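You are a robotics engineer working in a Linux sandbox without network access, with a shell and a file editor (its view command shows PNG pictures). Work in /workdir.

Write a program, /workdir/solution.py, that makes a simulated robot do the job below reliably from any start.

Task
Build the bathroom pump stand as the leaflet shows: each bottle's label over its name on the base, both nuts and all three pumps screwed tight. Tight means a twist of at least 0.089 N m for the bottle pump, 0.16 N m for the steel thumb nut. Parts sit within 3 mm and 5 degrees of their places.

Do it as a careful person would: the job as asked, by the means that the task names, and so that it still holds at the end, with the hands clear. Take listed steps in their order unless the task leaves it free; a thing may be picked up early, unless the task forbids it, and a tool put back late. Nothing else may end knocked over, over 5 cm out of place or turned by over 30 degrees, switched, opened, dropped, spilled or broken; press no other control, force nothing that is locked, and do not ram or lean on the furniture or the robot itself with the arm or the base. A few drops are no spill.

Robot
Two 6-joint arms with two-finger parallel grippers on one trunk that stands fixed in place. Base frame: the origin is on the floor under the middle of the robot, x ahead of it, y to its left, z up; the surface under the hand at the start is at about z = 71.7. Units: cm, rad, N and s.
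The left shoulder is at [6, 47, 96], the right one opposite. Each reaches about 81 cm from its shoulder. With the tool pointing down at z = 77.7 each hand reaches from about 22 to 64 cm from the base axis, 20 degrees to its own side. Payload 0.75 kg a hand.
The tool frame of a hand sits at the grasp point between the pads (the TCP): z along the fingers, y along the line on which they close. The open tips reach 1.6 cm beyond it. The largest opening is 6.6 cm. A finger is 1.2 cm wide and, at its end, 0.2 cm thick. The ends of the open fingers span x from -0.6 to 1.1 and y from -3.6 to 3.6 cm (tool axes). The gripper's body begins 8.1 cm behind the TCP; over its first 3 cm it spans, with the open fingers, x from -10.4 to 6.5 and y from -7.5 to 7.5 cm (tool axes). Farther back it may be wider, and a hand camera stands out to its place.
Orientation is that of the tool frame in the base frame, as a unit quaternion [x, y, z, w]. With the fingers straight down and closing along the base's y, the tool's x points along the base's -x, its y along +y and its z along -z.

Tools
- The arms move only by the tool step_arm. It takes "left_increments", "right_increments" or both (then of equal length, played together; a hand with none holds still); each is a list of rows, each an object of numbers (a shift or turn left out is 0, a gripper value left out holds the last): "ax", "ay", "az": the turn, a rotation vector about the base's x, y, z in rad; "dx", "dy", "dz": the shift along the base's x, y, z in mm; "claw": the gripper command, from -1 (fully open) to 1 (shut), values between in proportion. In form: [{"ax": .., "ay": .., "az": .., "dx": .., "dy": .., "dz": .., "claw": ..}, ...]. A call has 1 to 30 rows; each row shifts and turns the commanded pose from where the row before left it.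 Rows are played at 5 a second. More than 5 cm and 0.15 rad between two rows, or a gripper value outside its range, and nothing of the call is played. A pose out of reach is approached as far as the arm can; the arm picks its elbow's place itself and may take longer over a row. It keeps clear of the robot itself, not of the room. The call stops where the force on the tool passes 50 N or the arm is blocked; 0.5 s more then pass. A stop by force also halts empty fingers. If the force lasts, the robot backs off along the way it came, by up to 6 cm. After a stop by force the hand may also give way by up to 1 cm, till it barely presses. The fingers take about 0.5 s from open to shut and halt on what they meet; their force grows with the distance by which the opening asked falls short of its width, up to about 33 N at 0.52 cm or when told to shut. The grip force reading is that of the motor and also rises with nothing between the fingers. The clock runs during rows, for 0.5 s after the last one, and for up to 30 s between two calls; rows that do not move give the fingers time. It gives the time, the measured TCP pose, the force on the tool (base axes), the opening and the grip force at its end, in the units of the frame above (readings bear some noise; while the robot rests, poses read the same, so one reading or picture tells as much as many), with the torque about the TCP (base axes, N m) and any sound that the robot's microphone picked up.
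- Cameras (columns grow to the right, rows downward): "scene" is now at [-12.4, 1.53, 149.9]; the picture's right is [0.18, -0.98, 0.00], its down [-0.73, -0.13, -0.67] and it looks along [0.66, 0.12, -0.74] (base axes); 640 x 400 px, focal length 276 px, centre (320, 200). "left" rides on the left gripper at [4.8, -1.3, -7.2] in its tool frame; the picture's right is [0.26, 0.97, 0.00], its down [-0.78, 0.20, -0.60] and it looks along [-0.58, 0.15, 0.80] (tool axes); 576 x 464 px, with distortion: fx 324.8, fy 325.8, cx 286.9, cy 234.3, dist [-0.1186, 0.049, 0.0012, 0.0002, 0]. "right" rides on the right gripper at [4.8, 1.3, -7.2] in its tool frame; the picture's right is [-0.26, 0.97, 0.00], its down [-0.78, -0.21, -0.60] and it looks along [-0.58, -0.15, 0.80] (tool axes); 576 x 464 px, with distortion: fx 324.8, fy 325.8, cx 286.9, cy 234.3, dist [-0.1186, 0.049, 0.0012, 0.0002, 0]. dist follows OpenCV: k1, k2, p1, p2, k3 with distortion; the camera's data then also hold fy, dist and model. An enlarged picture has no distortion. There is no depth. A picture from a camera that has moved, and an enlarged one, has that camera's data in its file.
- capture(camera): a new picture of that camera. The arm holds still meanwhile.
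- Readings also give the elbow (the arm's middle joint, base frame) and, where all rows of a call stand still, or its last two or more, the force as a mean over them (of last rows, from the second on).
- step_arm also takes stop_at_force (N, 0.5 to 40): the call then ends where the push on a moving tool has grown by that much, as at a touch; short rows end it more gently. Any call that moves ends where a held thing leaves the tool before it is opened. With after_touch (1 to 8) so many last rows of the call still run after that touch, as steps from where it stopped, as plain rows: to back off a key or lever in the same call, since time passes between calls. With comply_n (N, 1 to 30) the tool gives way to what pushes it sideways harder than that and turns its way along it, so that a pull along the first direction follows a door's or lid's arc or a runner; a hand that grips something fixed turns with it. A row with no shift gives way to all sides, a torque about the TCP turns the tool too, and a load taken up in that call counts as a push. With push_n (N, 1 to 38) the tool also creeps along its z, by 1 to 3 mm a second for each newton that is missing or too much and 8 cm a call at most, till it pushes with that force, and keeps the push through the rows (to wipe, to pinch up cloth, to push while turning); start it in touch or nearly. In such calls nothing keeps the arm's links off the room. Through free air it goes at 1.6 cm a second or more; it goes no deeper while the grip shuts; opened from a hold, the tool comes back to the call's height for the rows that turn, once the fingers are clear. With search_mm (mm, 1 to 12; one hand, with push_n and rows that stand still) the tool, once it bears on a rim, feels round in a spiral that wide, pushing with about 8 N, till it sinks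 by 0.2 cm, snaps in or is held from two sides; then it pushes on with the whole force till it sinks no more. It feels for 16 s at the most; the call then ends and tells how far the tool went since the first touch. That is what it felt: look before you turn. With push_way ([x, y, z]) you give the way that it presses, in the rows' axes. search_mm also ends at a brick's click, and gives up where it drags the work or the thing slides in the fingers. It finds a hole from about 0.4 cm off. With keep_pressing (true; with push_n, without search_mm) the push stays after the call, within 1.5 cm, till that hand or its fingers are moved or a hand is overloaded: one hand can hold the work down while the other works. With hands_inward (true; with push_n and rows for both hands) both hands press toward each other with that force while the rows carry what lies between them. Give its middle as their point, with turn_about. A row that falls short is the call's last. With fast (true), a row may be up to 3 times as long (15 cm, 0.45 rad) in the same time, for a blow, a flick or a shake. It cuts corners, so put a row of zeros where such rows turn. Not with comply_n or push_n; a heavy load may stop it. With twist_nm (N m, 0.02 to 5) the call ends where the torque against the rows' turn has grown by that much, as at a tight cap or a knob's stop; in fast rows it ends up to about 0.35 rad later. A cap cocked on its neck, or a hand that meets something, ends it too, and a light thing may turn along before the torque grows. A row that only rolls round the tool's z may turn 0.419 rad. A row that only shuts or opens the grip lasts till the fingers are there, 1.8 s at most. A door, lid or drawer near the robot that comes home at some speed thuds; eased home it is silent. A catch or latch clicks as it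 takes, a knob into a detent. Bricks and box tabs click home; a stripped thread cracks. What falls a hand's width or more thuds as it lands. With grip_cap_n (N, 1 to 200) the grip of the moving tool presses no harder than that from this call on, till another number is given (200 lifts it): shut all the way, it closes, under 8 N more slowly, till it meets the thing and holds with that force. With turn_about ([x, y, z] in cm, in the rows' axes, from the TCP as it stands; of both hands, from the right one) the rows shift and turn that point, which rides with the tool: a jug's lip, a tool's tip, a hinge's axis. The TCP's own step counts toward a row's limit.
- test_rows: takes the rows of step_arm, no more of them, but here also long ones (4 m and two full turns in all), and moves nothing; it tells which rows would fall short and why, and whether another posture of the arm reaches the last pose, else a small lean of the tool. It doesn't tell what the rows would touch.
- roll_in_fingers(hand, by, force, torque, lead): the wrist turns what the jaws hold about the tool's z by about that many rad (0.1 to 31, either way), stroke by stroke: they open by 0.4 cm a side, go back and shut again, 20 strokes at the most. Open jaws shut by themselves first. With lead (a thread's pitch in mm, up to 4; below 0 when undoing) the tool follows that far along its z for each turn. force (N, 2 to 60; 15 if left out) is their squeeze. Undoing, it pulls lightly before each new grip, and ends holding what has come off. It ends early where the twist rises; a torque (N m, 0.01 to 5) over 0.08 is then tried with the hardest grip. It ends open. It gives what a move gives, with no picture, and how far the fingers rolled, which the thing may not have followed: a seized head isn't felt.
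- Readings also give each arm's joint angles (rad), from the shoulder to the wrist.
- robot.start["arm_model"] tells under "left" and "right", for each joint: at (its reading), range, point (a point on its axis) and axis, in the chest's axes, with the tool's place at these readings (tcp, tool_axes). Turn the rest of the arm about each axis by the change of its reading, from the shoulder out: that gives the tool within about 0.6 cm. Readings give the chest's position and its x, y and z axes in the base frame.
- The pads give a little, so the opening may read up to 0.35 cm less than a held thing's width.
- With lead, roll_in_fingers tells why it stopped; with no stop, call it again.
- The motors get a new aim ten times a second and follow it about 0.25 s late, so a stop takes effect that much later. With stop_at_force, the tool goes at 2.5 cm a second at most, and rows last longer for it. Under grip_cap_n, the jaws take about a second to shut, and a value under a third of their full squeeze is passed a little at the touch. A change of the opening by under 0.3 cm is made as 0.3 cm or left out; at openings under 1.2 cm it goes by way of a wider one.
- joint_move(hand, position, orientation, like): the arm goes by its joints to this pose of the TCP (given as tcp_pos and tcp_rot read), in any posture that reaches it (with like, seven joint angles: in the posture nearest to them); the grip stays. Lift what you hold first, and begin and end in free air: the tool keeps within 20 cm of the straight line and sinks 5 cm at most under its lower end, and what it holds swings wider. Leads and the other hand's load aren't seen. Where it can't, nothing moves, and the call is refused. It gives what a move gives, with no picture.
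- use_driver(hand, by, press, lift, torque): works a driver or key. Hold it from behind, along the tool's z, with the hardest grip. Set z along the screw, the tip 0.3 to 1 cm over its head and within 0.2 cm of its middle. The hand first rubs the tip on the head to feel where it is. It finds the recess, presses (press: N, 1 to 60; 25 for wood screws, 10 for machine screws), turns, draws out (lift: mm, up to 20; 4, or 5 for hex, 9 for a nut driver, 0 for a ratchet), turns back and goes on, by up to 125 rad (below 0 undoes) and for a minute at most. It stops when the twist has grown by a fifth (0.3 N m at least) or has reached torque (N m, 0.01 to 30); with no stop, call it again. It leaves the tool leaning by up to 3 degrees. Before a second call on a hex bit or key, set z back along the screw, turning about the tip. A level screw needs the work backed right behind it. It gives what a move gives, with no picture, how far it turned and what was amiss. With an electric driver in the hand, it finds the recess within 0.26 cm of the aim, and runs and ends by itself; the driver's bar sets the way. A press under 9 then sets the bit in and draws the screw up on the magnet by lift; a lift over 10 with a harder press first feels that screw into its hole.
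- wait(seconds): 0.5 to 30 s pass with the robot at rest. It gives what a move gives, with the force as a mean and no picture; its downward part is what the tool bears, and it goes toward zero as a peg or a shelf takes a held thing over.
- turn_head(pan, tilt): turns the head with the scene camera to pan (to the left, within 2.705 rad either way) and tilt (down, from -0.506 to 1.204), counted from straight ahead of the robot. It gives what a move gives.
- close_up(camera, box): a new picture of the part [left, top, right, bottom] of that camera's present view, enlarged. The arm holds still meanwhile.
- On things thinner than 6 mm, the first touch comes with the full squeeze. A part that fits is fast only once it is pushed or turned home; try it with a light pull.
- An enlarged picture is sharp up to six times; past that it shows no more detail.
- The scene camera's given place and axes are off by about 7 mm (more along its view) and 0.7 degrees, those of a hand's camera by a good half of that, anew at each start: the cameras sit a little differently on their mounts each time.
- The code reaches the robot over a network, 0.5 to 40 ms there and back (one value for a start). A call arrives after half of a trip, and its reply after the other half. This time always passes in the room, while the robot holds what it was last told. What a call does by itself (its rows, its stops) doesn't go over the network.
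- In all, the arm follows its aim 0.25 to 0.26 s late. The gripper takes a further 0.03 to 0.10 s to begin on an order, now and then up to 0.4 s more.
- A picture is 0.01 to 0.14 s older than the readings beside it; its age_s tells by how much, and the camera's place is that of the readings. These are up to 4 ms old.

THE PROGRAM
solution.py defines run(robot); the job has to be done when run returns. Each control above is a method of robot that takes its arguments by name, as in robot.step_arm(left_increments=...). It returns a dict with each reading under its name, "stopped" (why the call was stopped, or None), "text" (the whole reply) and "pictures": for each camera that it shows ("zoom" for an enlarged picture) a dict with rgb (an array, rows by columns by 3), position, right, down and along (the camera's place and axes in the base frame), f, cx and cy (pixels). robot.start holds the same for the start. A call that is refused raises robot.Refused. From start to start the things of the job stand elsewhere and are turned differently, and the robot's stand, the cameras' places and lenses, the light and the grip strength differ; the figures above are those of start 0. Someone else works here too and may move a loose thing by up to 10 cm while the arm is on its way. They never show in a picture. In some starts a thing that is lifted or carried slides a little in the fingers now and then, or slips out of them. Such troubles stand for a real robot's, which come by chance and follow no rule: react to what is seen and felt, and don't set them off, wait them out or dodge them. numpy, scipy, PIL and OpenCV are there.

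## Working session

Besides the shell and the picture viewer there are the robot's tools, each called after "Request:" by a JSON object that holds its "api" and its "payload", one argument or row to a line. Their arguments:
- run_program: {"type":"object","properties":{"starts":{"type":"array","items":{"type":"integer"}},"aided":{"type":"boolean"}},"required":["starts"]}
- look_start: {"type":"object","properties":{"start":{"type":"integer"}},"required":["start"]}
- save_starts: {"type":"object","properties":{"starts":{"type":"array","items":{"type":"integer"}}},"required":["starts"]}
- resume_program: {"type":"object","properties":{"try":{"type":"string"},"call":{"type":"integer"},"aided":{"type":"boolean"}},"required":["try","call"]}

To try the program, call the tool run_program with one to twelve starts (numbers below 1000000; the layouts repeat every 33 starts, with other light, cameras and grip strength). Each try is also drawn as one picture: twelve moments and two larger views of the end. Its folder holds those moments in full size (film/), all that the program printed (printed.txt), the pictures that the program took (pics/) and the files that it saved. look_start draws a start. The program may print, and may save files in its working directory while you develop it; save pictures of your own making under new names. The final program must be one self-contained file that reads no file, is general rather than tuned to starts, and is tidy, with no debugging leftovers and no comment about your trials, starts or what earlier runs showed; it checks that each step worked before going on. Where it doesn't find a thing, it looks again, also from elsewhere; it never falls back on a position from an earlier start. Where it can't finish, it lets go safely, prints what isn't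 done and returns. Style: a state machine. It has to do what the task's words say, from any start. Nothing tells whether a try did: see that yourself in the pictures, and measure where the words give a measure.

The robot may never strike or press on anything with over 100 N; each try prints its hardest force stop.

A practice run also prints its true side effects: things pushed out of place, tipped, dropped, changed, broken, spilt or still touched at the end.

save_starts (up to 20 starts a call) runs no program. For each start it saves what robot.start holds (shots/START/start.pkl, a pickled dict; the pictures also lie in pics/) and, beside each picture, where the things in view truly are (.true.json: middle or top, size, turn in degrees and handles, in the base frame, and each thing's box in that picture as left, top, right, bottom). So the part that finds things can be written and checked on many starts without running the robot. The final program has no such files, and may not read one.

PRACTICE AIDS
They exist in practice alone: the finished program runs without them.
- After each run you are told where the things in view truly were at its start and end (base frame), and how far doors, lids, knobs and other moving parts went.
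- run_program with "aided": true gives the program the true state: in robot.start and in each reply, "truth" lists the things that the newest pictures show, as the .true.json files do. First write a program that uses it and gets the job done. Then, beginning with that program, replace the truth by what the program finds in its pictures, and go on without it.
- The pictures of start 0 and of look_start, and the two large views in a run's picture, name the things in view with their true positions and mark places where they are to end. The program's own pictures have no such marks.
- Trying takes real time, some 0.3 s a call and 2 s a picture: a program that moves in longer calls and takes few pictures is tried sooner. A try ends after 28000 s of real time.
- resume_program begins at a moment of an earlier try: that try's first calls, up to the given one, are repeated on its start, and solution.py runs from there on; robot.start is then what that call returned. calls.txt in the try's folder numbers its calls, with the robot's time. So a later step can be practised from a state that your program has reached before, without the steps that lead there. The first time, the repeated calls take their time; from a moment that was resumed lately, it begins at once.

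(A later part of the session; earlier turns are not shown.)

```bash
cd /workdir && cat src/d_arm.py
```

```text
# ---------------------------------------------------------------------------------------------
# The arms
# ---------------------------------------------------------------------------------------------

UPPER_ARM, FOREARM, HAND_LENGTH = np.array([5.955, 0.0, 30.0]), 30.0, 19.976
JOINT_LOW = np.array([-1.6, -1.3, 0.42, -2.8, 0.25, -2.9])
JOINT_HIGH = np.array([1.9, 1.12, 2.8, 2.8, 2.08, 2.9])
SAG = np.array([0.0, 0.009, 0.012, 0.04, 0.04, 0.0])
FRICTION = np.array([0.005, 0.009, 0.009, 0.0015, 0.0, 0.005])
FLEX = rad([0.0, 0.08, 0.33, 1.0, 0.6, 0.0])
# An arm's errors: its joints' offsets, its camera's place, its mounting, and how much it flexes.
ERROR_SPREAD = np.r_[0.02, 0.012, 0.012, 0.05, 0.05, 0.05, 0.3, 0.3, 0.6, 0.005, 0.005, 0.005,
                     0.4, 0.4, 0.3, 0.005, 0.005, 0.3]
FULL_OPENING = 6.6


def weight_on_joints(q):
    """How strongly the arm's own weight turns each joint."""
    pitch = q[1] + q[2]
    s, c = np.sin(pitch), np.cos(pitch)
    elbow = s + 0.2 * (s * np.cos(q[4]) + c * np.cos(q[3]) * np.sin(q[4]))
    return np.array([0, 1.35 * np.sin(q[1] + 0.196) + elbow, elbow, -0.2 * s * np.sin(q[3]) * np.sin(q[4]),
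                     0.2 * (c * np.sin(q[4]) + s * np.cos(q[3]) * np.cos(q[4])), 0])


class Kinematics:
    """One arm's geometry, and the errors between its readings and where it truly is."""

    def __init__(self, side, start):
        self.side, self.sign = side, -1 if side == "left" else 1
        self.shoulder = np.round(start["chest position"], 1) + (6, -47 * self.sign, 0)
        self.mount = inv(self.tool_reading(start)) @ camera_pose(start["pictures"][side])
        self.set_errors(np.zeros(len(ERROR_SPREAD)))

    def set_errors(self, errors):
        self.errors = errors
        self.root = pose(self.shoulder) @ from_vector(np.r_[errors[12:17], 0])
        self.camera_mount = self.mount @ from_vector(errors[6:12])

    def tool_reading(self, reply):
        axes = Rotation.from_quat(reply[self.side + "_tcp_rot"]).as_matrix()
        return pose(reply[self.side + "_tcp_pos"], axes)

    def frames(self, q, root=None):
        """The poses of shoulder, elbow, wrist and tool."""
        upper = (self.root if root is None else root) @ turn_z(self.sign * q[0]) @ turn_y(q[1])
        elbow = upper @ pose(UPPER_ARM) @ turn_y(q[2])
        wrist = elbow @ shift(z=FOREARM) @ turn_z(self.sign * q[3]) @ turn_y(q[4])
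        return upper, elbow, wrist, wrist @ turn_z(self.sign * q[5]) @ shift(z=HAND_LENGTH)

    def forward(self, q):
        return self.frames(q)[3]

    def nominal(self, reading):
        """The tool's pose as the robot itself reckons it."""
        return self.frames(reading, pose(self.shoulder))[3]

    def jacobian(self, q):
        """The tool's nudge for a turn of each joint."""
        upper, elbow, wrist, tool = self.frames(q)
        axes = np.array([self.sign * UP, upper[:3, 1], elbow[:3, 1], self.sign * elbow[:3, 2], wrist[:3, 1],
                         self.sign * wrist[:3, 2]])
        places = np.array([m[:3, 3] for m in (upper, upper, elbow, wrist, wrist, wrist)])
        return np.c_[np.cross(axes, tool[:3, 3] - places), axes].T

    def joint_reading(self, reply):
        """The joint angles that agree best with all readings of a reply."""
        q = np.delete(reply[self.side + "_joint angles"], 2)
        trust = np.array([0.05, 0.05, 0.05, 0.6, 0.6, 0.6])
        slope = trust[:, None] * self.jacobian(q)
        gap = trust * difference(self.tool_reading(reply), self.nominal(q))
        return q + np.linalg.solve(slope.T @ slope + np.eye(6), slope.T @ gap)

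    def inverse(self, tool):
        """The joint angles for a tool pose, elbow up and wrist bent forward; None if too far."""
        tool = inv(self.root) @ tool
        x, y, z = tool[:3, 3] - HAND_LENGTH * tool[:3, 2]
        length, bend = norm(UPPER_ARM), np.arctan2(UPPER_ARM[0], UPPER_ARM[2])
        cosine = (x * x + y * y + z * z - length ** 2 - FOREARM ** 2) / (2 * length * FOREARM)
        if abs(cosine) > 1:
            return None
        elbow, waist = np.arccos(cosine), np.arctan2(y, x)
        lean = np.arctan2(np.hypot(x, y), z) - np.arctan2(FOREARM * np.sin(elbow), length + FOREARM * cosine)
        w = (turn_z(waist) @ turn_y(lean + elbow)).T @ tool
        return np.array([self.sign * waist, lean - bend, elbow + bend, self.sign * np.arctan2(w[1, 2], w[0, 2]),
                         np.arccos(np.clip(w[2, 2], -1, 1)), self.sign * np.arctan2(w[2, 1], -w[2, 0])])

    def offsets(self, reading):
        return self.errors[:6] + FLEX * (1 + self.errors[17]) * weight_on_joints(reading)

    def true_joints(self, reading):
        return reading + self.offsets(reading)

    def reading_for(self, q):
        return q - self.offsets(q - self.errors[:6])

    def camera(self, q):
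        return self.forward(q) @ self.camera_mount

    def allows(self, q):
        reading = q - self.errors[:6]
        return (reading > JOINT_LOW).all() and (reading < JOINT_HIGH).all()

    def solve(self, tool):
        """The true joint angles for a tool pose within the joints' ranges, or None."""
        q = self.inverse(tool)
        return q if q is not None and self.allows(q) else None


class Bumped(Exception):
    """A move was cut short."""


class Arm(Kinematics):
    """Moves one arm along joint paths, making up for its sag and friction."""

    def __init__(self, rig, side):
        super().__init__(side, rig.reply)
        self.rig, self.claw = rig, -1.0
        self.forget_command()

    @property
    def reading(self):
        return self.joint_reading(self.rig.reply)

    @property
    def q(self):
        return self.true_joints(self.reading)

    @property
    def tool(self):
        return self.forward(self.q)

    @property
    def opening(self):
        return self.rig.reply[self.side + "_gripper_width"]

    def forget_command(self):
        """Takes the command from the readings, after the robot has set it by itself."""
        self.goal, self.bias = self.reading, np.zeros(6)
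        self.aim = self.goal - SAG * weight_on_joints(self.goal)

    def take_stock(self):
        """With nothing touching the hand, learns how far the joints rest from their goal."""
        self.bias = self.bias + self.goal - self.reading
        self.goal = self.reading

    def rows(self, path, fast=False):
        rows, (longest, widest) = [], (14.0, 0.43) if fast else (4.7, 0.14)
        for q in path:
            goal = self.reading_for(q)
            step = goal - self.goal
            slack = np.sign(step) * (np.abs(step) > 2e-4) * FRICTION
            aim = goal - SAG * weight_on_joints(goal) + slack + self.bias
            change = difference(self.nominal(aim), self.nominal(self.aim))
            count = int(max(norm(change[:3]) / longest, norm(change[3:]) / widest)) + 1
            tools = [self.nominal(a) for a in np.linspace(self.aim, aim, count + 1)]
            for before, after in zip(tools, tools[1:]):
                numbers = difference(after, before) * (10, 10, 10, 1, 1, 1)
                rows.append(dict(zip(("dx", "dy", "dz", "ax", "ay", "az"), numbers.tolist())))
            self.goal, self.aim = goal, aim
        return rows

    def play(self, rows, **options):
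        for first in range(0, len(rows), 30):
            reply = self.rig.call("step_arm", **{self.side + "_increments": rows[first:first + 30]}, **options)
            if reply["stopped"] or "out of reach" in reply["text"]:
                self.forget_command()
                raise Bumped(reply["stopped"] or "out of reach")

    def follow(self, path, free=True, fast=False, rest=1):
        """Runs through a list of true joint angles; free tells that nothing touches the hand."""
        options = {"fast": True} if fast else {}
        self.play(self.rows(path, fast) + [{"dx": 0.0}] * rest, **options)
        if free:
            self.take_stock()

    def sweep(self, a, b, length=4.0, angle=0.13):
        """Joint angles from a (left out) to b, so close that the tool moves little between them."""
        tools = [self.forward(q) for q in np.linspace(a, b, 5)]
        changes = np.array([difference(m, n) for m, n in zip(tools, tools[1:])])
        count = int(4 * max(norm(changes[:, :3], axis=1).max() / length, norm(changes[:, 3:], axis=1).max() / angle))
        return list(np.linspace(a, b, count + 2)[1:])

    def line(self, a, b, length=1.0):
        """Joint angles that take the tool straight from pose a (left out) to b; None if it can't."""
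        change = difference(b, a)
        count = int(max(norm(change[:3]) / length, norm(change[3:]) / 0.1)) + 1
        path = [self.solve(nudged(a, change * k / count)) for k in range(1, count + 1)]
        if any(q is None for q in path) or np.abs(np.diff([self.inverse(a)] + path, axis=0)).max() > 0.6:
            return None
        return path

    def fine_step(self, q, held, target, leeway):
        """Joint angles near q that bring the frame held in the hand to its target.

        The waist and the elbow stick and slip, so they are left out where the leeway (a nudge)
        allows it.
        """
        for joints in ([3, 4], [3, 4, 5], [1, 3, 4], [1, 3, 4, 5], [0, 1, 3, 4, 5], list(range(6))):
            result = q.copy()
            for _ in range(3):
                tool = self.forward(result)
                slope = self.jacobian(result)
                slope[:3] += np.cross(slope[3:].T, tool[:3, :3] @ held[:3, 3]).T
                miss = difference(target, tool @ held)
                result[joints] += np.linalg.lstsq(slope[:, joints] / leeway[:, None], miss / leeway)[0]
            if (np.abs(difference(target, self.forward(result) @ held)) < leeway).all():
                break
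        if np.abs(result - q).max() > 0.5:
            raise Bumped("the arm has no way to its aim")
        return result

    def steer(self, held, target, leeway, tolerance, tries=6):
        """In free air, corrects the arm till the held frame is sideways within the tolerance."""
        for _ in range(tries):
            miss = difference(target, self.tool @ held)
            if norm(miss[:2]) < tolerance and (np.abs(miss[2:]) < leeway[2:]).all():
                return
            step = self.fine_step(self.q, held, target, leeway) - self.q
            step[4] *= 0.5 if abs(step[4]) < 0.006 else 1
            self.follow([self.q + step])

    def press(self, held, target, leeway, length=0.4):
        """Leads the held frame toward a target that it may not get to; gives where it got."""
        start = self.true_joints(self.goal)
        self.follow(self.sweep(start, self.fine_step(start, held, target, leeway), length), free=False)
        return self.tool @ held

    def set_opening(self, width, **options):
        self.claw = float(np.clip(1 - 2 * width / FULL_OPENING, -1, 1))
        self.play([{"claw": self.claw}], **options)


class Rig:
    """The robot, its last readings and its two arms."""

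    def __init__(self, robot):
        self.robot, self.reply = robot, robot.start
        self.arms = [Arm(self, "left"), Arm(self, "right")]

    def call(self, name, **arguments):
        reply = getattr(self.robot, name)(**arguments)
        if "left_tcp_pos" in reply:
            self.reply = reply
        return reply


class Calibration:
    """Finds the errors of both arms, and the base's pose, from hand-camera sights of the base."""

    BASE_SPREAD = np.array([1.5, 1.5, 1.5, 0.03])
    SIGHT_FLOOR = np.diag(np.square([0.03, 0.03, 0.03, 0.0015, 0.0015, 0.0015]))

    def __init__(self, arms, base):
        self.arms, self.first_base, self.base = list(arms), base, base
        self.sights, self.state = [], np.zeros(4 + 2 * len(ERROR_SPREAD))

    def sight(self, arm, reading, view, fit):
        """A fit as the base's pose in the camera, with the matrix that weighs its error."""
        axes = np.kron(np.eye(2), fit.pose[:3, :3])
        covariance = 4 * np.linalg.inv(axes.T @ fit.information @ axes + 0.1 * np.eye(6)) + self.SIGHT_FLOOR
        weight = np.linalg.cholesky(np.linalg.inv(covariance)).T
        return arm, reading, inv(view.camera) @ fit.pose, weight

    def _adopt(self, state):
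        x, y, z, yaw = state[:4] * self.BASE_SPREAD
        self.state, self.base = state, nudged(self.first_base, np.array([x, y, z, 0, 0, yaw]))
        for arm, errors in zip(self.arms, state[4:].reshape(2, -1)):
            arm.set_errors(errors * ERROR_SPREAD)

    def misfits(self):
        return np.array([weight @ to_vector(inv(arm.camera(arm.true_joints(reading)) @ seen) @ self.base)
                         for arm, reading, seen, weight in self.sights])

    def update(self):
        def residuals(state):
            self._adopt(state)
            misfits = self.misfits()
            return np.r_[(misfits / (1 + (misfits ** 2).sum(1, keepdims=True) / 16) ** 0.4).ravel(), state]

        self._adopt(least_squares(residuals, self.state, method="lm", xtol=1e-4, ftol=1e-4).x)
```

```bash
cd /workdir && cat dev/x0.py dev/x3.py dev/x4.py dev/x5.py dev/rec.py dev/lib.py dev/v0.py dev/t_cal.py tools/build.py tools/x.sh
```

```text
DOWN=turn_y(PI)
def ori(yaw,tilt=0,az=0):
    "tool down, yawed, then leaning by tilt so that the fingers point toward azimuth az (deg)"
    return turn_z(rad(az))@turn_y(-rad(tilt))@turn_z(rad(yaw-az))@DOWN
def goto(A,M,**kw):
    q=A.solve(M)
    if q is None: print('no ik',A.side,M[:3,3]);return False
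    A.follow(A.sweep(A.q,q),**kw);return True
def lookpose(A,target,R,dist,px=(0,-.33)):
    C=R@A.camera_mount;d=C[:3,:3]@unit(np.array([px[0],px[1],1]))
    return pose(np.array(target)-d*dist-C[:3,3])@R
def zoom(rig,side,box=(127,0,449,260),**tag):
    r=rig.call('close_up',camera=side,box=[float(b) for b in box]);r.update(tag);return r
def scene_zoom(rig,cam,P,half,**tag):
    pc=rig.robot.start['pictures']['scene'];v=View(pc,cam);u=v.project(np.array(P,float));h=half*pc['f']/norm(P-v.eye)
    return zoom(rig,'scene',np.clip((u[0]-1.6*h,u[1]-h,u[0]+1.6*h,u[1]+h),0,[640,400]*2),**tag)
PARK=np.array([-.6,-.6,2.05,0,1.7,0])
def setup(robot):
    R=Rec(robot);cal,B,sc=unblob(CAL);st=unblob(ST0)
    R.start=dict(robot.start,pictures=st['pictures']);rig=Rig(R)
    for A in rig.arms: A.mount=cal[A.side][1];A.set_errors(cal[A.side][0])
    return R,rig,B,camera_pose(st['pictures']['scene'])@sc
def hview(rig,A,box=(127,0,449,260),**tag):
    r=zoom(rig,A.side,box,**tag);v=View(r['pictures']['zoom'],A.camera(A.q),[fingers_solid(round(A.opening,1)).at(A.tool)]);r['cam']=v.camera;r['tool']=A.tool;return v
def sview(rig,sc,P,half,**tag):
    pc=unblob(ST0)['pictures']['scene'];l=put(inv(sc),P);u=l[:2]/l[2]*pc['f']+[pc['cx'],pc['cy']];h=half*pc['f']/l[2]
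    r=zoom(rig,'scene',np.clip((u[0]-1.6*h,u[1]-h,u[0]+1.6*h,u[1]+h),0,[640,400]*2),**tag);r['cam']=sc
    return View(r['pictures']['zoom'],sc,[s.at(A.tool) for A in rig.arms for s in(PALM,fingers_solid(round(A.opening,1)))])
def straight(A,M,step=1.,**kw):
    p=A.line(A.tool,M,step)
    if p is None: raise Exception('no line')
    A.follow(p,**kw)
def trim(A,M,tip=1.,tol=.06,tries=6):
    E=[]
    for k in range(tries+1):
        e=difference(M@shift(z=tip),A.tool@shift(z=tip));E.append(norm(e[:3]))
        if (norm(e[:3])<tol and norm(e[3:])<.015) or k==tries: break
        dq=A.solve(M)-A.q;dq=np.where(abs(dq)>[4e-4,6e-4,6e-4,15e-4,5e-4,3e-3],dq,0)
        if abs(dq[4])<.006: dq[4]*=.4
        A.follow([A.q+dq])
    return np.array(E)
def truth0(x,y,h,yaw): return pose(np.array([x-.8,y-.16,71.613+h]))@turn_z(rad(yaw))
def lookat(rig,A,P,dist,yaws,tilt=0,az=0):
    V=[]
    for yaw in yaws:
        if goto(A,lookpose(A,P,ori(yaw,tilt,az),dist)): V.append(hview(rig,A))
    return V
FLAT=[1,1,.1,1e-3,1e-3,.1]
def frc(rig,A): return np.array(rig.reply[A.side+'_wrist_force'])
def refit_base(rig,A,B,others=()):
    V=lookat(rig,A,put(B,(0,0,4)),34,[20,90]);f=Fit(BASE,B,V,[.5,.5,.3,1e-3,1e-3,.02],others=others);print('base',f.quality.round(2),difference(f.pose,B));return f.pose
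LW=np.array([.02,.02,.2,.04,.04,.015]);LP=np.array([.02,.02,.2,.025,.025,.004]);LN=np.array([.02,.02,.15,.03,.03,.3])
def said(r): return [l for l in r['text'].split('\n') if not l.startswith(('left_','right_','chest','head','clock')) and 'joints allow' not in l]
def seat(rig,A,H,D,stops,L,taps=2,tol=.06,mm=3):
    "stops: heights at which it may hang, descending"
    for k in range(taps):
        n=len(rig.robot.log);A.steer(H,shift(z=stops[0]+.4)@D,L,tol,8);print('  steer',len(rig.robot.log)-n,to_vector(inv(D)@A.tool@H))
        z=max(stops[-1]-.8,-.3);e=to_vector(inv(D)@A.press(H,shift(z=z)@D,L));print('  z',z,e,frc(rig,A))
        if e[2]<stops[-1]-.3: break
        if k<taps-1: A.press(H,shift(z=stops[0]+.4)@D,L);A.take_stock()
    else:
        t=rig.reply['clock'];r=rig.call('step_arm',**{A.side+'_increments':[{'dx':0.}]*2},push_n=5,search_mm=mm);A.forget_command()
        e=to_vector(inv(D)@A.tool@H);print('  search',round(rig.reply['clock']-t,1),said(r)[0],e)
        A.play([{'dx':0.}]*2);print('  rest',to_vector(inv(D)@A.tool@H),frc(rig,A))
    if e[2]>.1:
        e=to_vector(inv(D)@A.press(H,shift(z=-.3)@D,L));print('  down',e,frc(rig,A))
    return e
def tq(rig,A): return np.array(rig.reply[A.side+'_wrist_torque'])
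def roll(A,to,step=.4,**kw):
    q=A.true_joints(A.goal);n=int(abs(to-A.goal[5])/step)+1;p=[q+[0,0,0,0,0,d] for d in np.linspace(0,to-A.goal[5],n+1)[1:]]
    r=A.rig.call('step_arm',**{A.side+'_increments':A.rows(p,True)},fast=True,**kw)
    if r['stopped']: A.forget_command()
    return r
def room(A,q,opening,obst,table,lim=1.):
    up,el,wr,T=A.frames(q);parts=[fingers_solid(round(opening,1)).at(T),PALM.at(T),FOREARM_SOLID.at(el)]
    return min([lim]+[p.low[2]-table for p in parts]+[p.gap(o,lim) for p in parts for o in obst])
def stand(B): return [BASE.solid.at(B),PLATE.solid.at(B@shift(z=12)),PLATFORM]+[BOTTLE.solid.at(B@shift(x,0,.8)) for x in(-6.25,0,6.25)]
def run(robot):
    R,rig,B,sc=setup(robot);A,Rt=rig.arms
    try:
        Rt.follow(Rt.sweep(Rt.q,PARK))
        B=refit_base(rig,A,B);placed=[]
        for k,(x,y,yaw),mode in((0,(28.3,34.5,-80),'body'),(1,(38.4,39.9,166),'body'),(2,(48,53.6,44),'body')):
            M=truth0(x,y,0,yaw)
            V=lookat(rig,A,put(M,(0,0,8)),30,[-30,50]);f=Fit(BOTTLE,M,V,FLAT);print('bottle',k,f.quality.round(2),difference(f.pose,M));M=f.pose
            D=B@shift((k-1)*6.25,0,.8);best=None
            for a in(0,PI):
                G=shift(z=10.9 if mode=='body' else 13.45)@turn_z(a)@DOWN@shift(-PAD_X if mode=='neck' else -.1)
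                qs=[A.solve(m@G) for m in(M,D)]
                if all(q is not None for q in qs):
                    c=max(abs(q[5]) for q in qs)
                    if best is None or c<best[0]: best=c,G
            G=best[1];T=M@G
            goto(A,shift(z=7)@T);straight(A,T,2);A.steer(shift(z=1),T@shift(z=1),LW,.1)
            A.set_opening(0);A.play([{'dx':0.}]);print(' open',A.opening,rig.reply['left_grip_force'],'moved',difference(A.tool,T))
            H=inv(A.tool)@M
            straight(A,shift(z=3)@T,1);straight(A,shift(z=16)@T,3)
            v=hview(rig,A,(0,0,576,464),what='held');s=sview(rig,sc,put(A.tool@H,(0,0,7)),10,what='held')
            f=Fit(BOTTLE,A.tool@H,[v],[.3,.3,.3,.05,.05,.05]);print(' held',f.quality.round(2),f.count,difference(f.pose,A.tool@H))
            H=inv(A.tool)@f.pose;T=D@inv(H)
            goto(A,shift(z=15)@T);straight(A,shift(z=3.2)@T,2);e=seat(rig,A,H,D,(1.9,1.4),LW)
            if e[2]>.3: raise Exception('blocked')
            A.set_opening(6.6 if mode=='body' else 4);A.take_stock();straight(A,shift(z=8)@T,2);A.set_opening(6.6)
            v=hview(rig,A,(0,0,576,464),what='after');f=Fit(BOTTLE,D,[v],[.3,.3,.3,.05,.05,.05],others=placed+[BASE.solid.at(B)]);print(' after',f.quality.round(2),to_vector(inv(D)@f.pose))
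            placed.append(BOTTLE.solid.at(D));straight(A,shift(z=15)@T,3)
        B=refit_base(rig,A,B,placed)
        M=truth0(45.9,11.8,1.58,-69)
        V=lookat(rig,A,put(M,(0,0,0)),34,[20,90]);f=Fit(PLATE,M,V,[1,1,.3,1e-3,1e-3,.1],others=placed);print('plate',f.quality.round(2),difference(f.pose,M));M=f.pose
        G=shift(z=1.35)@DOWN@shift(-PAD_X);T=M@G;D=B@shift(z=12)
        goto(A,shift(z=15)@T);straight(A,T,2);A.steer(shift(z=1),T@shift(z=1),LW,.1)
        A.set_opening(0);A.play([{'dx':0.}]);print(' open',A.opening,rig.reply['left_grip_force'],'moved',difference(A.tool,T))
        H=inv(A.tool)@M
        straight(A,shift(z=3)@T,1);straight(A,shift(z=16)@T,3)
        v=hview(rig,A,(0,0,576,464),what='held');f=Fit(PLATE,A.tool@H,[v],[.3,.3,.3,.05,.05,.05]);print(' held',f.quality.round(2),f.count,difference(f.pose,A.tool@H))
        H=inv(A.tool)@f.pose;T=D@inv(H)
        goto(A,shift(z=5)@T);straight(A,shift(z=3)@T,1);sview(rig,sc,put(D,(0,0,0)),10,what='over');e=seat(rig,A,H,D,(2.0,1.8),LP,3);sview(rig,sc,put(D,(0,0,0)),10,what='over')
        if e[2]>.5: raise Exception('blocked')
        A.set_opening(6.6);A.take_stock();straight(A,shift(z=10)@T,2)
        v=hview(rig,A,(0,0,576,464),what='after');f=Fit(PLATE,D,[v],[.3,.3,.3,.05,.05,.05]);print(' after',f.quality.round(2),to_vector(inv(D)@f.pose))
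    finally:
        R.save()
def tq(rig,A): return np.array(rig.reply[A.side+'_wrist_torque'])
def run(robot):
    R,rig,B,sc=setup(robot);Lf,A=rig.arms
    try:
        Lf.follow(Lf.sweep(Lf.q,PARK))
        M=truth0(30.1,-32.4,0,0)
        V=lookat(rig,A,put(M,(0,0,1)),20,[0,70]);f=Fit(NUT,M,V,[1,1,.1,1e-3,1e-3,1e-3],(30,20,10,6,4,3));print('nut',f.quality.round(2),difference(f.pose,M));M=f.pose
        G=shift(z=1.9)@turn_z(.5)@DOWN;T=M@G;A.set_opening(4)
        goto(A,shift(z=5)@T);straight(A,shift(z=.5)@T,2);A.steer(shift(z=1),T@shift(z=1),LN,.08)
        A.set_opening(0);A.play([{'dx':0.}]);print(' open',A.opening,rig.reply['right_grip_force'],'moved',difference(A.tool,T))
        H=inv(A.tool)@M
        straight(A,shift(z=18)@T,3)
        v=hview(rig,A,(200,130,380,275),what='held');f=Fit(NUT,A.tool@H,[v],[.2,.2,.1,.05,.05,1e-3],(30,20,10,6,4,3));print(' held',f.quality.round(2),f.count,to_vector(inv(A.tool)@f.pose@DOWN))
        H=inv(A.tool)@f.pose
        V=lookat(rig,A,put(B,(6,0,12)),26,[60,-20],25,60);f=Fit(PLATE,B@shift(z=12),V,[.3,.3,.2,1e-3,1e-3,.01]);print('plate',f.quality.round(2),to_vector(inv(B@shift(z=12))@f.pose))
        D=B@shift(11.6,0,12.5)
        for yaw in np.arange(0,2*PI,.1):
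            q=A.solve(D@turn_z(yaw)@inv(H))
            if q is not None and q[5]<-2.6: D=D@turn_z(yaw);break
        T=D@inv(H);goto(A,shift(z=5)@T);straight(A,shift(z=2.3)@T,1)
        v=hview(rig,A,(200,130,380,275),what='held');sview(rig,sc,put(D,(0,0,1)),4,what='held')
        for k in range(4):
            n=len(R.log);A.steer(H,shift(z=1.7)@D,LN,.05,8);print('  steer',len(R.log)-n,to_vector(inv(D)@A.tool@H))
            v=hview(rig,A,(200,130,380,275),what='held')
            e=to_vector(inv(D)@A.press(H,shift(z=.3)@D,LN,.25));print('  z',e,frc(rig,A),said(rig.reply),len(R.log)-1)
            v=hview(rig,A,(200,130,380,275),what='held');sview(rig,sc,put(D,(0,0,1)),4,what='held')
            if norm(e[:2])<.06 or e[2]<1: break
            A.press(H,shift(z=1.8)@D,LN);A.take_stock()
        for k in range(5):
            q=A.true_joints(A.goal);A.follow([q+[0,0,0,0,0,.37*j] for j in(1,2,3)],free=False,fast=True);print('  turn',to_vector(inv(D)@A.tool@H)[:3],A.q[5].round(2),tq(rig,A),said(rig.reply))
        v=hview(rig,A,(200,130,380,275),what='held');sview(rig,sc,put(D,(0,0,1)),4,what='held')
    finally:
        R.save()
def run(robot):
    R,rig,B,sc=setup(robot);Lf,A=rig.arms;B=shift(-.05,-.1)@B
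    try:
        D=B@shift(6.25,0,13.65)@turn_z(rad(14));H=shift(z=1.0)@DOWN
        straight(A,shift(z=4)@A.tool,2);A.set_opening(4.2)
        z=0;done=False
        for k in range(7):
            best=None
            for a in(PI/2,-PI/2):
                G=turn_z(a)@shift(z=2.2)@DOWN;q=A.solve(D@G)
                if q is not None and (best is None or q[5]<best[0]): best=q[5],G
            G=best[1];H=inv(G)
            goto(A,shift(z=5)@D@G,fast=True);v=hview(rig,A,(150,100,430,325),what='held');s=sview(rig,sc,put(D,(0,0,1)),5,what='held')
            f=Fit(PUMP,D,[v,s],[.1,.1,.3,.02,.02,.2],(16,10,6,4,3),stand(B));print('fit',f.quality.round(2),to_vector(inv(B@shift(6.25,0,12.8))@f.pose))
            straight(A,shift(z=.5)@D@G,1);A.steer(H,D,LN,.08);A.set_opening(0);q0=A.q[5];out=[f'w{A.opening}'];A.press(H,shift(z=-.4)@D,LN)
            while A.goal[5]<2.8:
                r=roll(A,min(2.85,A.goal[5]+(.6 if k<1 else .2)),.3);out.append(f'{A.reading[5]:.2f}:{(inv(B)@A.tool@H)[2,3]:.2f}:{tq(rig,A)[2]:.2f}'+''.join(said(r)))
                if tq(rig,A)[2]>.3: done=True;break
            print(' '.join(out),len(R.log)-1)
            if done: break
            D=pose(put(B,(6.25,0,(inv(B)@A.tool@H)[2,3])),(D@turn_z(q0-A.q[5]))[:3,:3])
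            A.set_opening(4.2);A.take_stock();straight(A,shift(z=5)@A.tool,2)
        hview(rig,A,(150,100,430,325),what='held');sview(rig,sc,put(D,(0,0,1)),5,what='held')
    finally:
        R.save()


import pickle as _pk, time as _time, base64 as _b64, zlib as _zl
np.set_printoptions(precision=3,suppress=True,linewidth=200)
class Rec:
    def __init__(s,robot):
        s.r=robot; s.log=[('start',{},robot.start)]; s.last=robot.start; s.Refused=robot.Refused; s.start=robot.start
    def __getattr__(s,name):
        if name.startswith('_'): raise AttributeError(name)
        def f(**kw):
            r=getattr(s.r,name)(**kw)
            s.log.append((name,kw,r))
            if 'left_tcp_pos' in r: s.last=r
            else: r['reading']={k:v for k,v in s.last.items() if k not in('pictures','text')}
            return r
        return f
    def save(s):
        _pk.dump(s.log,open('log.pkl','wb'))
def unblob(b): return _pk.loads(_zl.decompress(_b64.b64decode(b)))
import glob,pickle,sys,os,time,json
for _f in sorted(glob.glob('/workdir/src/*.py')): exec(compile(open(_f).read(),_f,'exec'))
np.set_printoptions(precision=3,suppress=True,linewidth=220)
def draw(v,shape,M,im=None,s=1,col=(255,0,255),others=()):
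    if im is None: im=cv2.resize(v.rgb[...,::-1].copy(),None,fx=s,fy=s,interpolation=cv2.INTER_CUBIC)
    P,u,n,t=v.outline(shape,M,others)
    for a,b in zip(u,n):
        t=np.array([b[1],-b[0]])*1.5
        cv2.line(im,tuple(np.round(((a-t+.5)*s-.5)*16).astype(int)),tuple(np.round(((a+t+.5)*s-.5)*16).astype(int)),col,1,cv2.LINE_AA,4)
    return im
def dots(v,P,im=None,s=1,col=(255,0,255)):
    if im is None: im=cv2.resize(v.rgb[...,::-1].copy(),None,fx=s,fy=s,interpolation=cv2.INTER_CUBIC)
    for a in v.project(P):
        if abs(a).max()<5000: cv2.circle(im,tuple(np.round(((a+.5)*s-.5)*16).astype(int)),12,col,-1,cv2.LINE_AA,4)
    return im
def tile(ims,cols):
    h=max(i.shape[0] for i in ims);w=max(i.shape[1] for i in ims);rows=(len(ims)+cols-1)//cols
    O=np.zeros((h*rows,w*cols,3),np.uint8)
    for k,i in enumerate(ims): O[k//cols*h:k//cols*h+i.shape[0],k%cols*w:k%cols*w+i.shape[1]]=i
    return O
def gam(im,g=.5): return (255*(im/255.)**g).astype(np.uint8)
def truth_pose(t):
    return pose(t['centre'])@turn_z(rad(t['yaw']))
__name__='x';exec(open('/workdir/dev/t_cal.py').read())
def views0(run='runs/010_start0'):
    L=pickle.load(open(run+'/log.pkl','rb'));st=L[0][2];cal,B,sc=pickle.load(open('dev/cal0.pkl','rb'));K={a:Kinematics(a,st) for a in cal}
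    for a in K: K[a].mount=cal[a][1];K[a].set_errors(cal[a][0])
    L,V=zooms(run,K)
    for v in V:
        v.what=L[v.i][2].get('what');v.camera=v.camera@sc if v.cam=='scene' else K[v.cam].camera(K[v.cam].true_joints(v.q))
        v.qs={a:K[a].true_joints(K[a].joint_reading(v.rd)) for a in K}
    return K,B,V,L
def shapefit(make,g0,pairs,x0,spread,gs=.3,reaches=(14,10,6,4,3,2,2)):
    """make(g,k)->shape for view k; pairs(x)->list of (view,pose)"""
    names=list(g0);n=len(names);y=np.r_[list(g0.values()),x0];y0=y.copy();sig=np.r_[np.ones(n)*gs,spread]
    def samples(y):
        out=[];g=dict(zip(names,y[:n]));cache={}
        for k,(v,M,key) in enumerate(pairs(y[n:])):
            if key not in cache: cache[key]=make(g,key)
            out.append((v,M,cache[key]))
        return out
    def places(sh,eye):
        place,along,outward,radius,tone=np.split(sh.table,(3,6,9,10),axis=1)
        sight=eye-place;sight=sight-along*(sight*along).sum(1,keepdims=True);sine=np.clip(radius/(norm(sight,axis=1,keepdims=True)+1e-9),-1,1)
        return place+radius*(unit(sight)*sine+np.cross(along,unit(sight))*np.sqrt(1-sine**2))
    for L in reaches:
        obs=[]
        for v,M,sh in samples(y):
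            P,u,nn,t=v.outline(sh,M)
            if not len(P): obs.append((np.zeros(0,int),u,nn,np.zeros(0)));continue
            A=put(M,places(sh,put(inv(M),v.eye)));idx=norm(A[None]-P[:,None],axis=2).argmin(1)
            off,st=v.find_edges(u,nn,t,L);obs.append((idx,u+off[:,None]*nn,nn,st))
        def res(y): return np.concatenate([((v.project(put(M,places(sh,put(inv(M),v.eye))[i]))-q)*nn).sum(1) for (v,M,sh),(i,q,nn,w) in zip(samples(y),obs)])
        r=res(y);w0=np.concatenate([o[3] for o in obs]);J=np.array([(res(y+1e-4*e)-r)/1e-4 for e in np.eye(len(y))]).T;d=np.zeros(len(y))
        for it in range(6):
            e=r+J@d;w=w0/(1+(e/(.3*L))**2)**2;Hh=J.T@(J*w[:,None])+np.diag(sig**-2.);d=-np.linalg.solve(Hh,J.T@(w*r)+(y-y0)/sig**2)
        y=y+d
    print({k:round(float(a),2) for k,a in zip(names,y)},'inl',np.mean((abs(e)<1)&(w0>.3)).round(2),'x',y[n:][:12])
    return samples(y)
def undist(pc):
    Km=np.array([[pc['f'],0,pc['cx']-.5],[0,pc['fy'],pc['cy']-.5],[0,0,1]]);K2=Km.copy();K2[1,1]=pc['f']
    return dict(pc,rgb=cv2.undistort(pc['rgb'],Km,pc['dist'],None,K2))
def show(S,cols,s=1,out='v/a.png',g=.7,crop=None):
    ims=[]
    for v,M,sh in S:
        im=draw(v,sh,M,gam(cv2.resize(v.rgb[...,::-1].copy(),None,fx=s,fy=s,interpolation=cv2.INTER_CUBIC if s>1 else cv2.INTER_AREA),g),s)
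        if crop:
            u=v.outline(sh,M)[1]*s
            if not len(u): continue
            lo=np.maximum(u.min(0)-crop,0).astype(int);hi=(u.max(0)+crop).astype(int);im=im[lo[1]:hi[1],lo[0]:hi[0]]
        ims.append(im)
    cv2.imwrite(out,tile(ims,cols))
exec(open('/workdir/dev/lib.py').read())
def zooms(run,K):
    L=pickle.load(open(run+'/log.pkl','rb'));V=[]
    for i,(n,kw,r) in enumerate(L):
        if n=='close_up':
            pc=r['pictures']['zoom'];v=View(pc,camera_pose(pc));v.cam=kw['camera'];v.i=i;v.nominal=v.camera;v.rd=r['reading']
            if v.cam!='scene': v.q=K[v.cam].joint_reading(v.rd)
            V.append(v)
    return L,V
def calib(s,n=22):
    run=f'runs/006_start{s}';out,B,st=pickle.load(open(run+'/cal.pkl','rb'));K={a:Kinematics(a,st) for a in('left','right')}
    L,V=zooms(run,K);V=V[1:];C=Calibration(K.values(),B);F=[]
    for v,o in zip(V,out):
        M=v.camera@o['M'];f=Fit(BASE,M,[v],[1,1,1,.1,.1,.1],(3,2,2));F.append(f)
    for side in K:
        C.sights+=[C.sight(K[v.cam],v.q,v,f) for v,f in zip(V,F) if v.cam==side][:n]
    t=time.time();C.update();t=time.time()-t
    return K,C,V,F,B,t
if __name__=='__main__':
  for s in(0,9,13):
    K,C,V,F,B,t=calib(s);print(s,'time',t)
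    print(' base',difference(C.base,B),'misfit rms',np.sqrt((C.misfits()**2).mean()))
    for k in K.values(): print(' ',k.side,'off',np.degrees(k.errors[:6]),'eye',k.errors[6:9],np.degrees(k.errors[9:12]),'root',k.errors[12:15],np.degrees(k.errors[15:17]),k.errors[17].round(2))
    K2,C2,*_=calib(s,7)
    for side in K:
        E=[]
        for x in(-11.6,0,11.6):
            for yaw in(0,1.5,3,4.5):
                M=B@shift(x,0,14)@turn_z(yaw)@turn_y(PI);q=K[side].solve(M)
                if q is None: continue
                r=K[side].reading_for(q);E.append(difference(inv(C2.base)@K2[side].forward(K2[side].true_joints(r)),inv(C.base)@M))
        if E: print('  7 views vs 22',side,np.abs(E).max(0))
    if s==0:
        sc=C.base@inv(F[0].pose)@V[0].camera
        pickle.dump(({a:(k.errors,k.mount) for a,k in K.items()},C.base,inv(V[0].camera)@sc),open('dev/cal0.pkl','wb'))
# usage: build.py [extra files...] [name=pickle ...] [-upto X]
import sys,glob,base64,zlib
src=sorted(glob.glob('/workdir/src/*.py'));args=sys.argv[1:]
if '-upto' in args:
    i=args.index('-upto');src=[f for f in src if f.split('/')[-1][0]<=args[i+1]];del args[i:i+2]
out=''.join(open(f).read() for f in src)
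for a in args:
    if '=' in a:
        n,f=a.split('=');out+=f'\n{n}={base64.b64encode(zlib.compress(open(f,"rb").read()))!r}\n'
    else: out+=open(a).read()
open('/workdir/solution.py','w').write(out);compile(out,'solution.py','exec');print(len(out.splitlines()),'lines')
cd /workdir && python3 tools/build.py dev/rec.py dev/x0.py "$@" CAL=dev/cal0.pkl ST0=dev/st0.pkl
```

```bash
cd /workdir && tail -50 runs/023_start0/printed.txt; tail -22 runs/023_start0/calls.txt | cut -c1-200; cat dev/e5.py dev/mosaic.py dev/pics.py; sed -n 1,40p dev/vis0.py
```

```text
fit 0.48 [ 0.042 -0.131  0.89  -0.031  0.002  0.244]
w2.92 -1.77:13.65:0.11 -1.18:13.61:0.15 -0.59:13.55:0.16 0.01:13.53:0.12 0.62:13.46:0.08 1.21:13.38:0.14 1.83:13.35:0.16 2.44:13.34:0.08 2.85:13.32:0.11 19
fit 0.51 [ 0.042  0.003  0.378 -0.009 -0.013  1.313]
w2.92 -0.11:13.26:0.14 0.10:13.26:0.11 0.30:13.25:0.15 0.49:13.26:0.13 0.70:13.25:0.14 0.90:13.24:0.11 1.11:13.21:0.15 1.31:13.20:0.16 1.52:13.18:0.15 1.71:13.18:0.16 1.91:13.20:0.15 2.12:13.19:0.14 2.32:13.16:0.17 2.52:13.15:0.16 2.73:13.14:0.13 2.88:13.14:0.12 46
fit 0.49 [ 0.039  0.071  0.189  0.014 -0.003 -1.831]
w2.92 -0.07:13.20:0.12 0.13:13.18:0.17 0.33:13.18:0.09 0.53:13.15:0.14 0.73:13.14:0.12 0.94:13.12:0.13 1.14:13.11:0.15 1.34:13.12:0.13 1.54:13.11:0.12 1.75:13.09:0.11 1.95:13.09:0.14 2.15:13.09:0.13 2.35:13.07:0.16 2.56:13.06:0.09 2.75:13.04:0.13 2.87:13.04:0.15 73
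fit 0.5 [-0.024  0.052 -0.003 -0.005 -0.012  1.343]
w2.92 -0.08:12.94:0.17 0.12:12.93:0.12 0.32:12.89:0.14 0.52:12.87:0.15 0.72:12.86:0.20 0.90:12.84:0.98 90
322 441.8 s step_arm
323 442.5 s step_arm
324 443.2 s step_arm
325 444.0 s step_arm
326 445.3 s step_arm
327 450.9 s step_arm
328 450.9 s close_up
329 451.0 s close_up
330 452.8 s step_arm
331 453.7 s step_arm
332 454.7 s step_arm
333 455.8 s step_arm
334 456.8 s step_arm
335 457.7 s step_arm
336 458.5 s step_arm
337 459.2 s step_arm
338 459.9 s step_arm
339 460.7 s step_arm
340 461.4 s step_arm
341 462.2 s step_arm
342 462.2 s close_up
343 462.3 s close_up
def run(robot):
    R=Rec(robot)
    arms={s:JArm(R,s) for s in('left','right')}
    try:
        pc=robot.start['pictures']['scene'];print(pc['position'],pc['f'],pc['rgb'].shape,robot.start['head pan, tilt'],robot.start['chest position'],robot.start['pictures']['left']['f'],robot.start['pictures']['right']['f'],robot.start['left_tcp_pos'],robot.start['right_tcp_pos'])
        for A in arms.values():
            M=A.cmd.copy();M[2,3]=108;c=ik(A.side,M,A.chest)
            if c: A.goq(c[0] if c[0][4]>0 else c[-1])
            A.goq(np.array([-.9,-.6,2.05,0,1.7,0]))
        R.turn_head(pan=0,tilt=.95)
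        pc=R.capture(camera='scene')['pictures']['scene']
        P=np.array([[x,y,z] for x in(17,78) for y in(-62,70) for z in(72,86)]);d=P-pc['position'];u=np.c_[d@pc['right'],d@pc['down']]/(d@pc['along'])[:,None]*pc['f']+[pc['cx'],pc['cy']]
        lo=np.maximum(u.min(0),0);hi=np.minimum(u.max(0),[640,400]);z=900/pc['f'];sz=np.array([640,400])/z
        n=np.ceil((hi-lo-sz*.25)/(sz*.75)).astype(int);print(pc['position'],lo,hi,n)
        for y in np.linspace(lo[1],hi[1]-sz[1],n[1]):
            for x in np.linspace(lo[0],hi[0]-sz[0],n[0]):
                R.close_up(camera='scene',box=[float(a) for a in(x,y,x+sz[0],y+sz[1])])
    finally:
        R.save()
from vis0 import *
import glob,sys
def mosaic(s,z=900):
    run=glob.glob(f'runs/00[78]_start{s}')[0];L,V=load(run);v0=V[0];k=V[1].f/v0.f
    O=np.zeros((int(400*k)+2,int(640*k)+2,3),np.uint8);xs=[]
    for v in V[1:]:
        x=int(round((v0.cx+.5)*k-v.cx-.5));y=int(round((v0.cy+.5)*k-v.cy-.5));O[y:y+400,x:x+640]=v.rgb[...,::-1];xs.append((x,y))
    xs=np.array(xs);O=O[xs[:,1].min():xs[:,1].max()+400,xs[:,0].min():xs[:,0].max()+640]
    O=np.ascontiguousarray(O[30:,250:1700]);cv2.putText(O,str(s),(10,40),0,1.2,(255,0,255),2);return O
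if __name__=='__main__':
    cv2.imwrite('v/a.png',tile([cv2.resize(mosaic(s),None,fx=.68,fy=.68,interpolation=cv2.INTER_AREA) for s in map(int,sys.argv[1:])],2))
exec(open('/workdir/dev/lib.py').read())
run=sys.argv[1];L=pickle.load(open(run+'/log.pkl','rb'));sc=float(sys.argv[3]) if len(sys.argv)>3 else .6;cols=int(sys.argv[4]) if len(sys.argv)>4 else 4
ims=[]
for i,(n,kw,r) in enumerate(L):
    if n=='close_up' and (r.get('what') or '-') in sys.argv[2].split(','):
        im=cv2.resize(gam(r['pictures']['zoom']['rgb'][...,::-1],.8),None,fx=sc,fy=sc,interpolation=cv2.INTER_AREA);cv2.putText(im,f"{i} {r.get('what')}",(5,15),0,.5,(255,0,255),1);ims.append(im)
if len(sys.argv)>5: ims=eval('ims['+sys.argv[5]+']')
cv2.imwrite('v/a.png',tile(ims,cols));print(len(ims))
import numpy as np, cv2, pickle
from scipy.spatial.transform import Rotation as Rot
np.set_printoptions(precision=3,suppress=True,linewidth=200)
def T(R=np.eye(3),p=(0,0,0)):
    M=np.eye(4);M[:3,:3]=R;M[:3,3]=p;return M
def inv(M):
    return T(M[:3,:3].T,-M[:3,:3].T@M[:3,3])
def rv(w): return Rot.from_rotvec(w).as_matrix()
def ex(x): return T(rv(x[3:6]),x[:3])
def lg(M): return np.r_[M[:3,3],Rot.from_matrix(M[:3,:3]).as_rotvec()]
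def ap(M,P): return P@M[:3,:3].T+M[:3,3]
class View:
    def __init__(s,pc):
        rgb=pc['rgb'];s.f,s.cx,s.cy=pc['f'],pc['cx']-.5,pc['cy']-.5
        if pc.get('dist') is not None:
            K=np.array([[pc['f'],0,s.cx],[0,pc['fy'],s.cy],[0,0,1]]);K2=K.copy();K2[1,1]=s.f
            rgb=cv2.undistort(rgb,K,np.array(pc['dist'],float),None,K2)
        s.rgb=rgb;U,_,V=np.linalg.svd(np.array([pc['right'],pc['down'],pc['along']]).T)
        s.T=T(U@V,pc['position']);s.h,s.w=rgb.shape[:2]
        s.im=cv2.GaussianBlur(rgb.astype(np.float32),(0,0),0.8)
    def proj(s,Pc): return Pc[...,:2]/Pc[...,2:]*s.f+[s.cx,s.cy]
    def ray(s,u): return np.r_[(u[0]-s.cx)/s.f,(u[1]-s.cy)/s.f,1]
class Model:
    def __init__(s): s.lines=[];s.circles=[];s.limbs=[];s.boxes=[];s.cyls=[];s.pl=[];s.pc=[];s.pb=[]
    def line(s,a,b,n,pol=0): s.lines.append((np.array(a,float),np.array(b,float),n));s.pl.append(pol)
    def rect(s,cx,cy,hx,hy,z,nx,ny,pol=0):
        for g in(-1,1):
            s.line((cx+g*hx,cy+g*hy,z),(cx-g*hx,cy+g*hy,z),nx,pol);s.line((cx+g*hx,cy-g*hy,z),(cx+g*hx,cy+g*hy,z),ny,pol)
    def circle(s,x,y,z,r,n,pol=0): s.circles.append((x,y,z,r,n));s.pc.append(pol)
    def limb(s,x,y,z0,z1,r,n): s.limbs.append((x,y,z0,z1,r,n));s.pb.append(0)
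    def box(s,lo,hi): s.boxes.append((np.array(lo,float),np.array(hi,float)))
    def cyl(s,x,y,z0,z1,r): s.cyls.append((x,y,z0,z1,r))
    def samples(s,eye):
        P=[];D=[];I=[];k=0
        for a,b,n in s.lines:
            t=((np.arange(n)+.5)/n*.9+.05)[:,None];P.append(a+t*(b-a));D.append(np.tile((b-a)/np.linalg.norm(b-a),(n,1)));I+=[k]*n;k+=1
        for x,y,z,r,n in s.circles:
            a=np.arange(n)*2*np.pi/n;P.append(np.c_[x+r*np.cos(a),y+r*np.sin(a),z+0*a]);D.append(np.c_[-np.sin(a),np.cos(a),0*a]);I+=[k]*n;k+=1
        for x,y,z0,z1,r,n in s.limbs:
            d=np.hypot(eye[0]-x,eye[1]-y);a0=np.arctan2(eye[1]-y,eye[0]-x);da=np.arccos(min(1,r/d))
```

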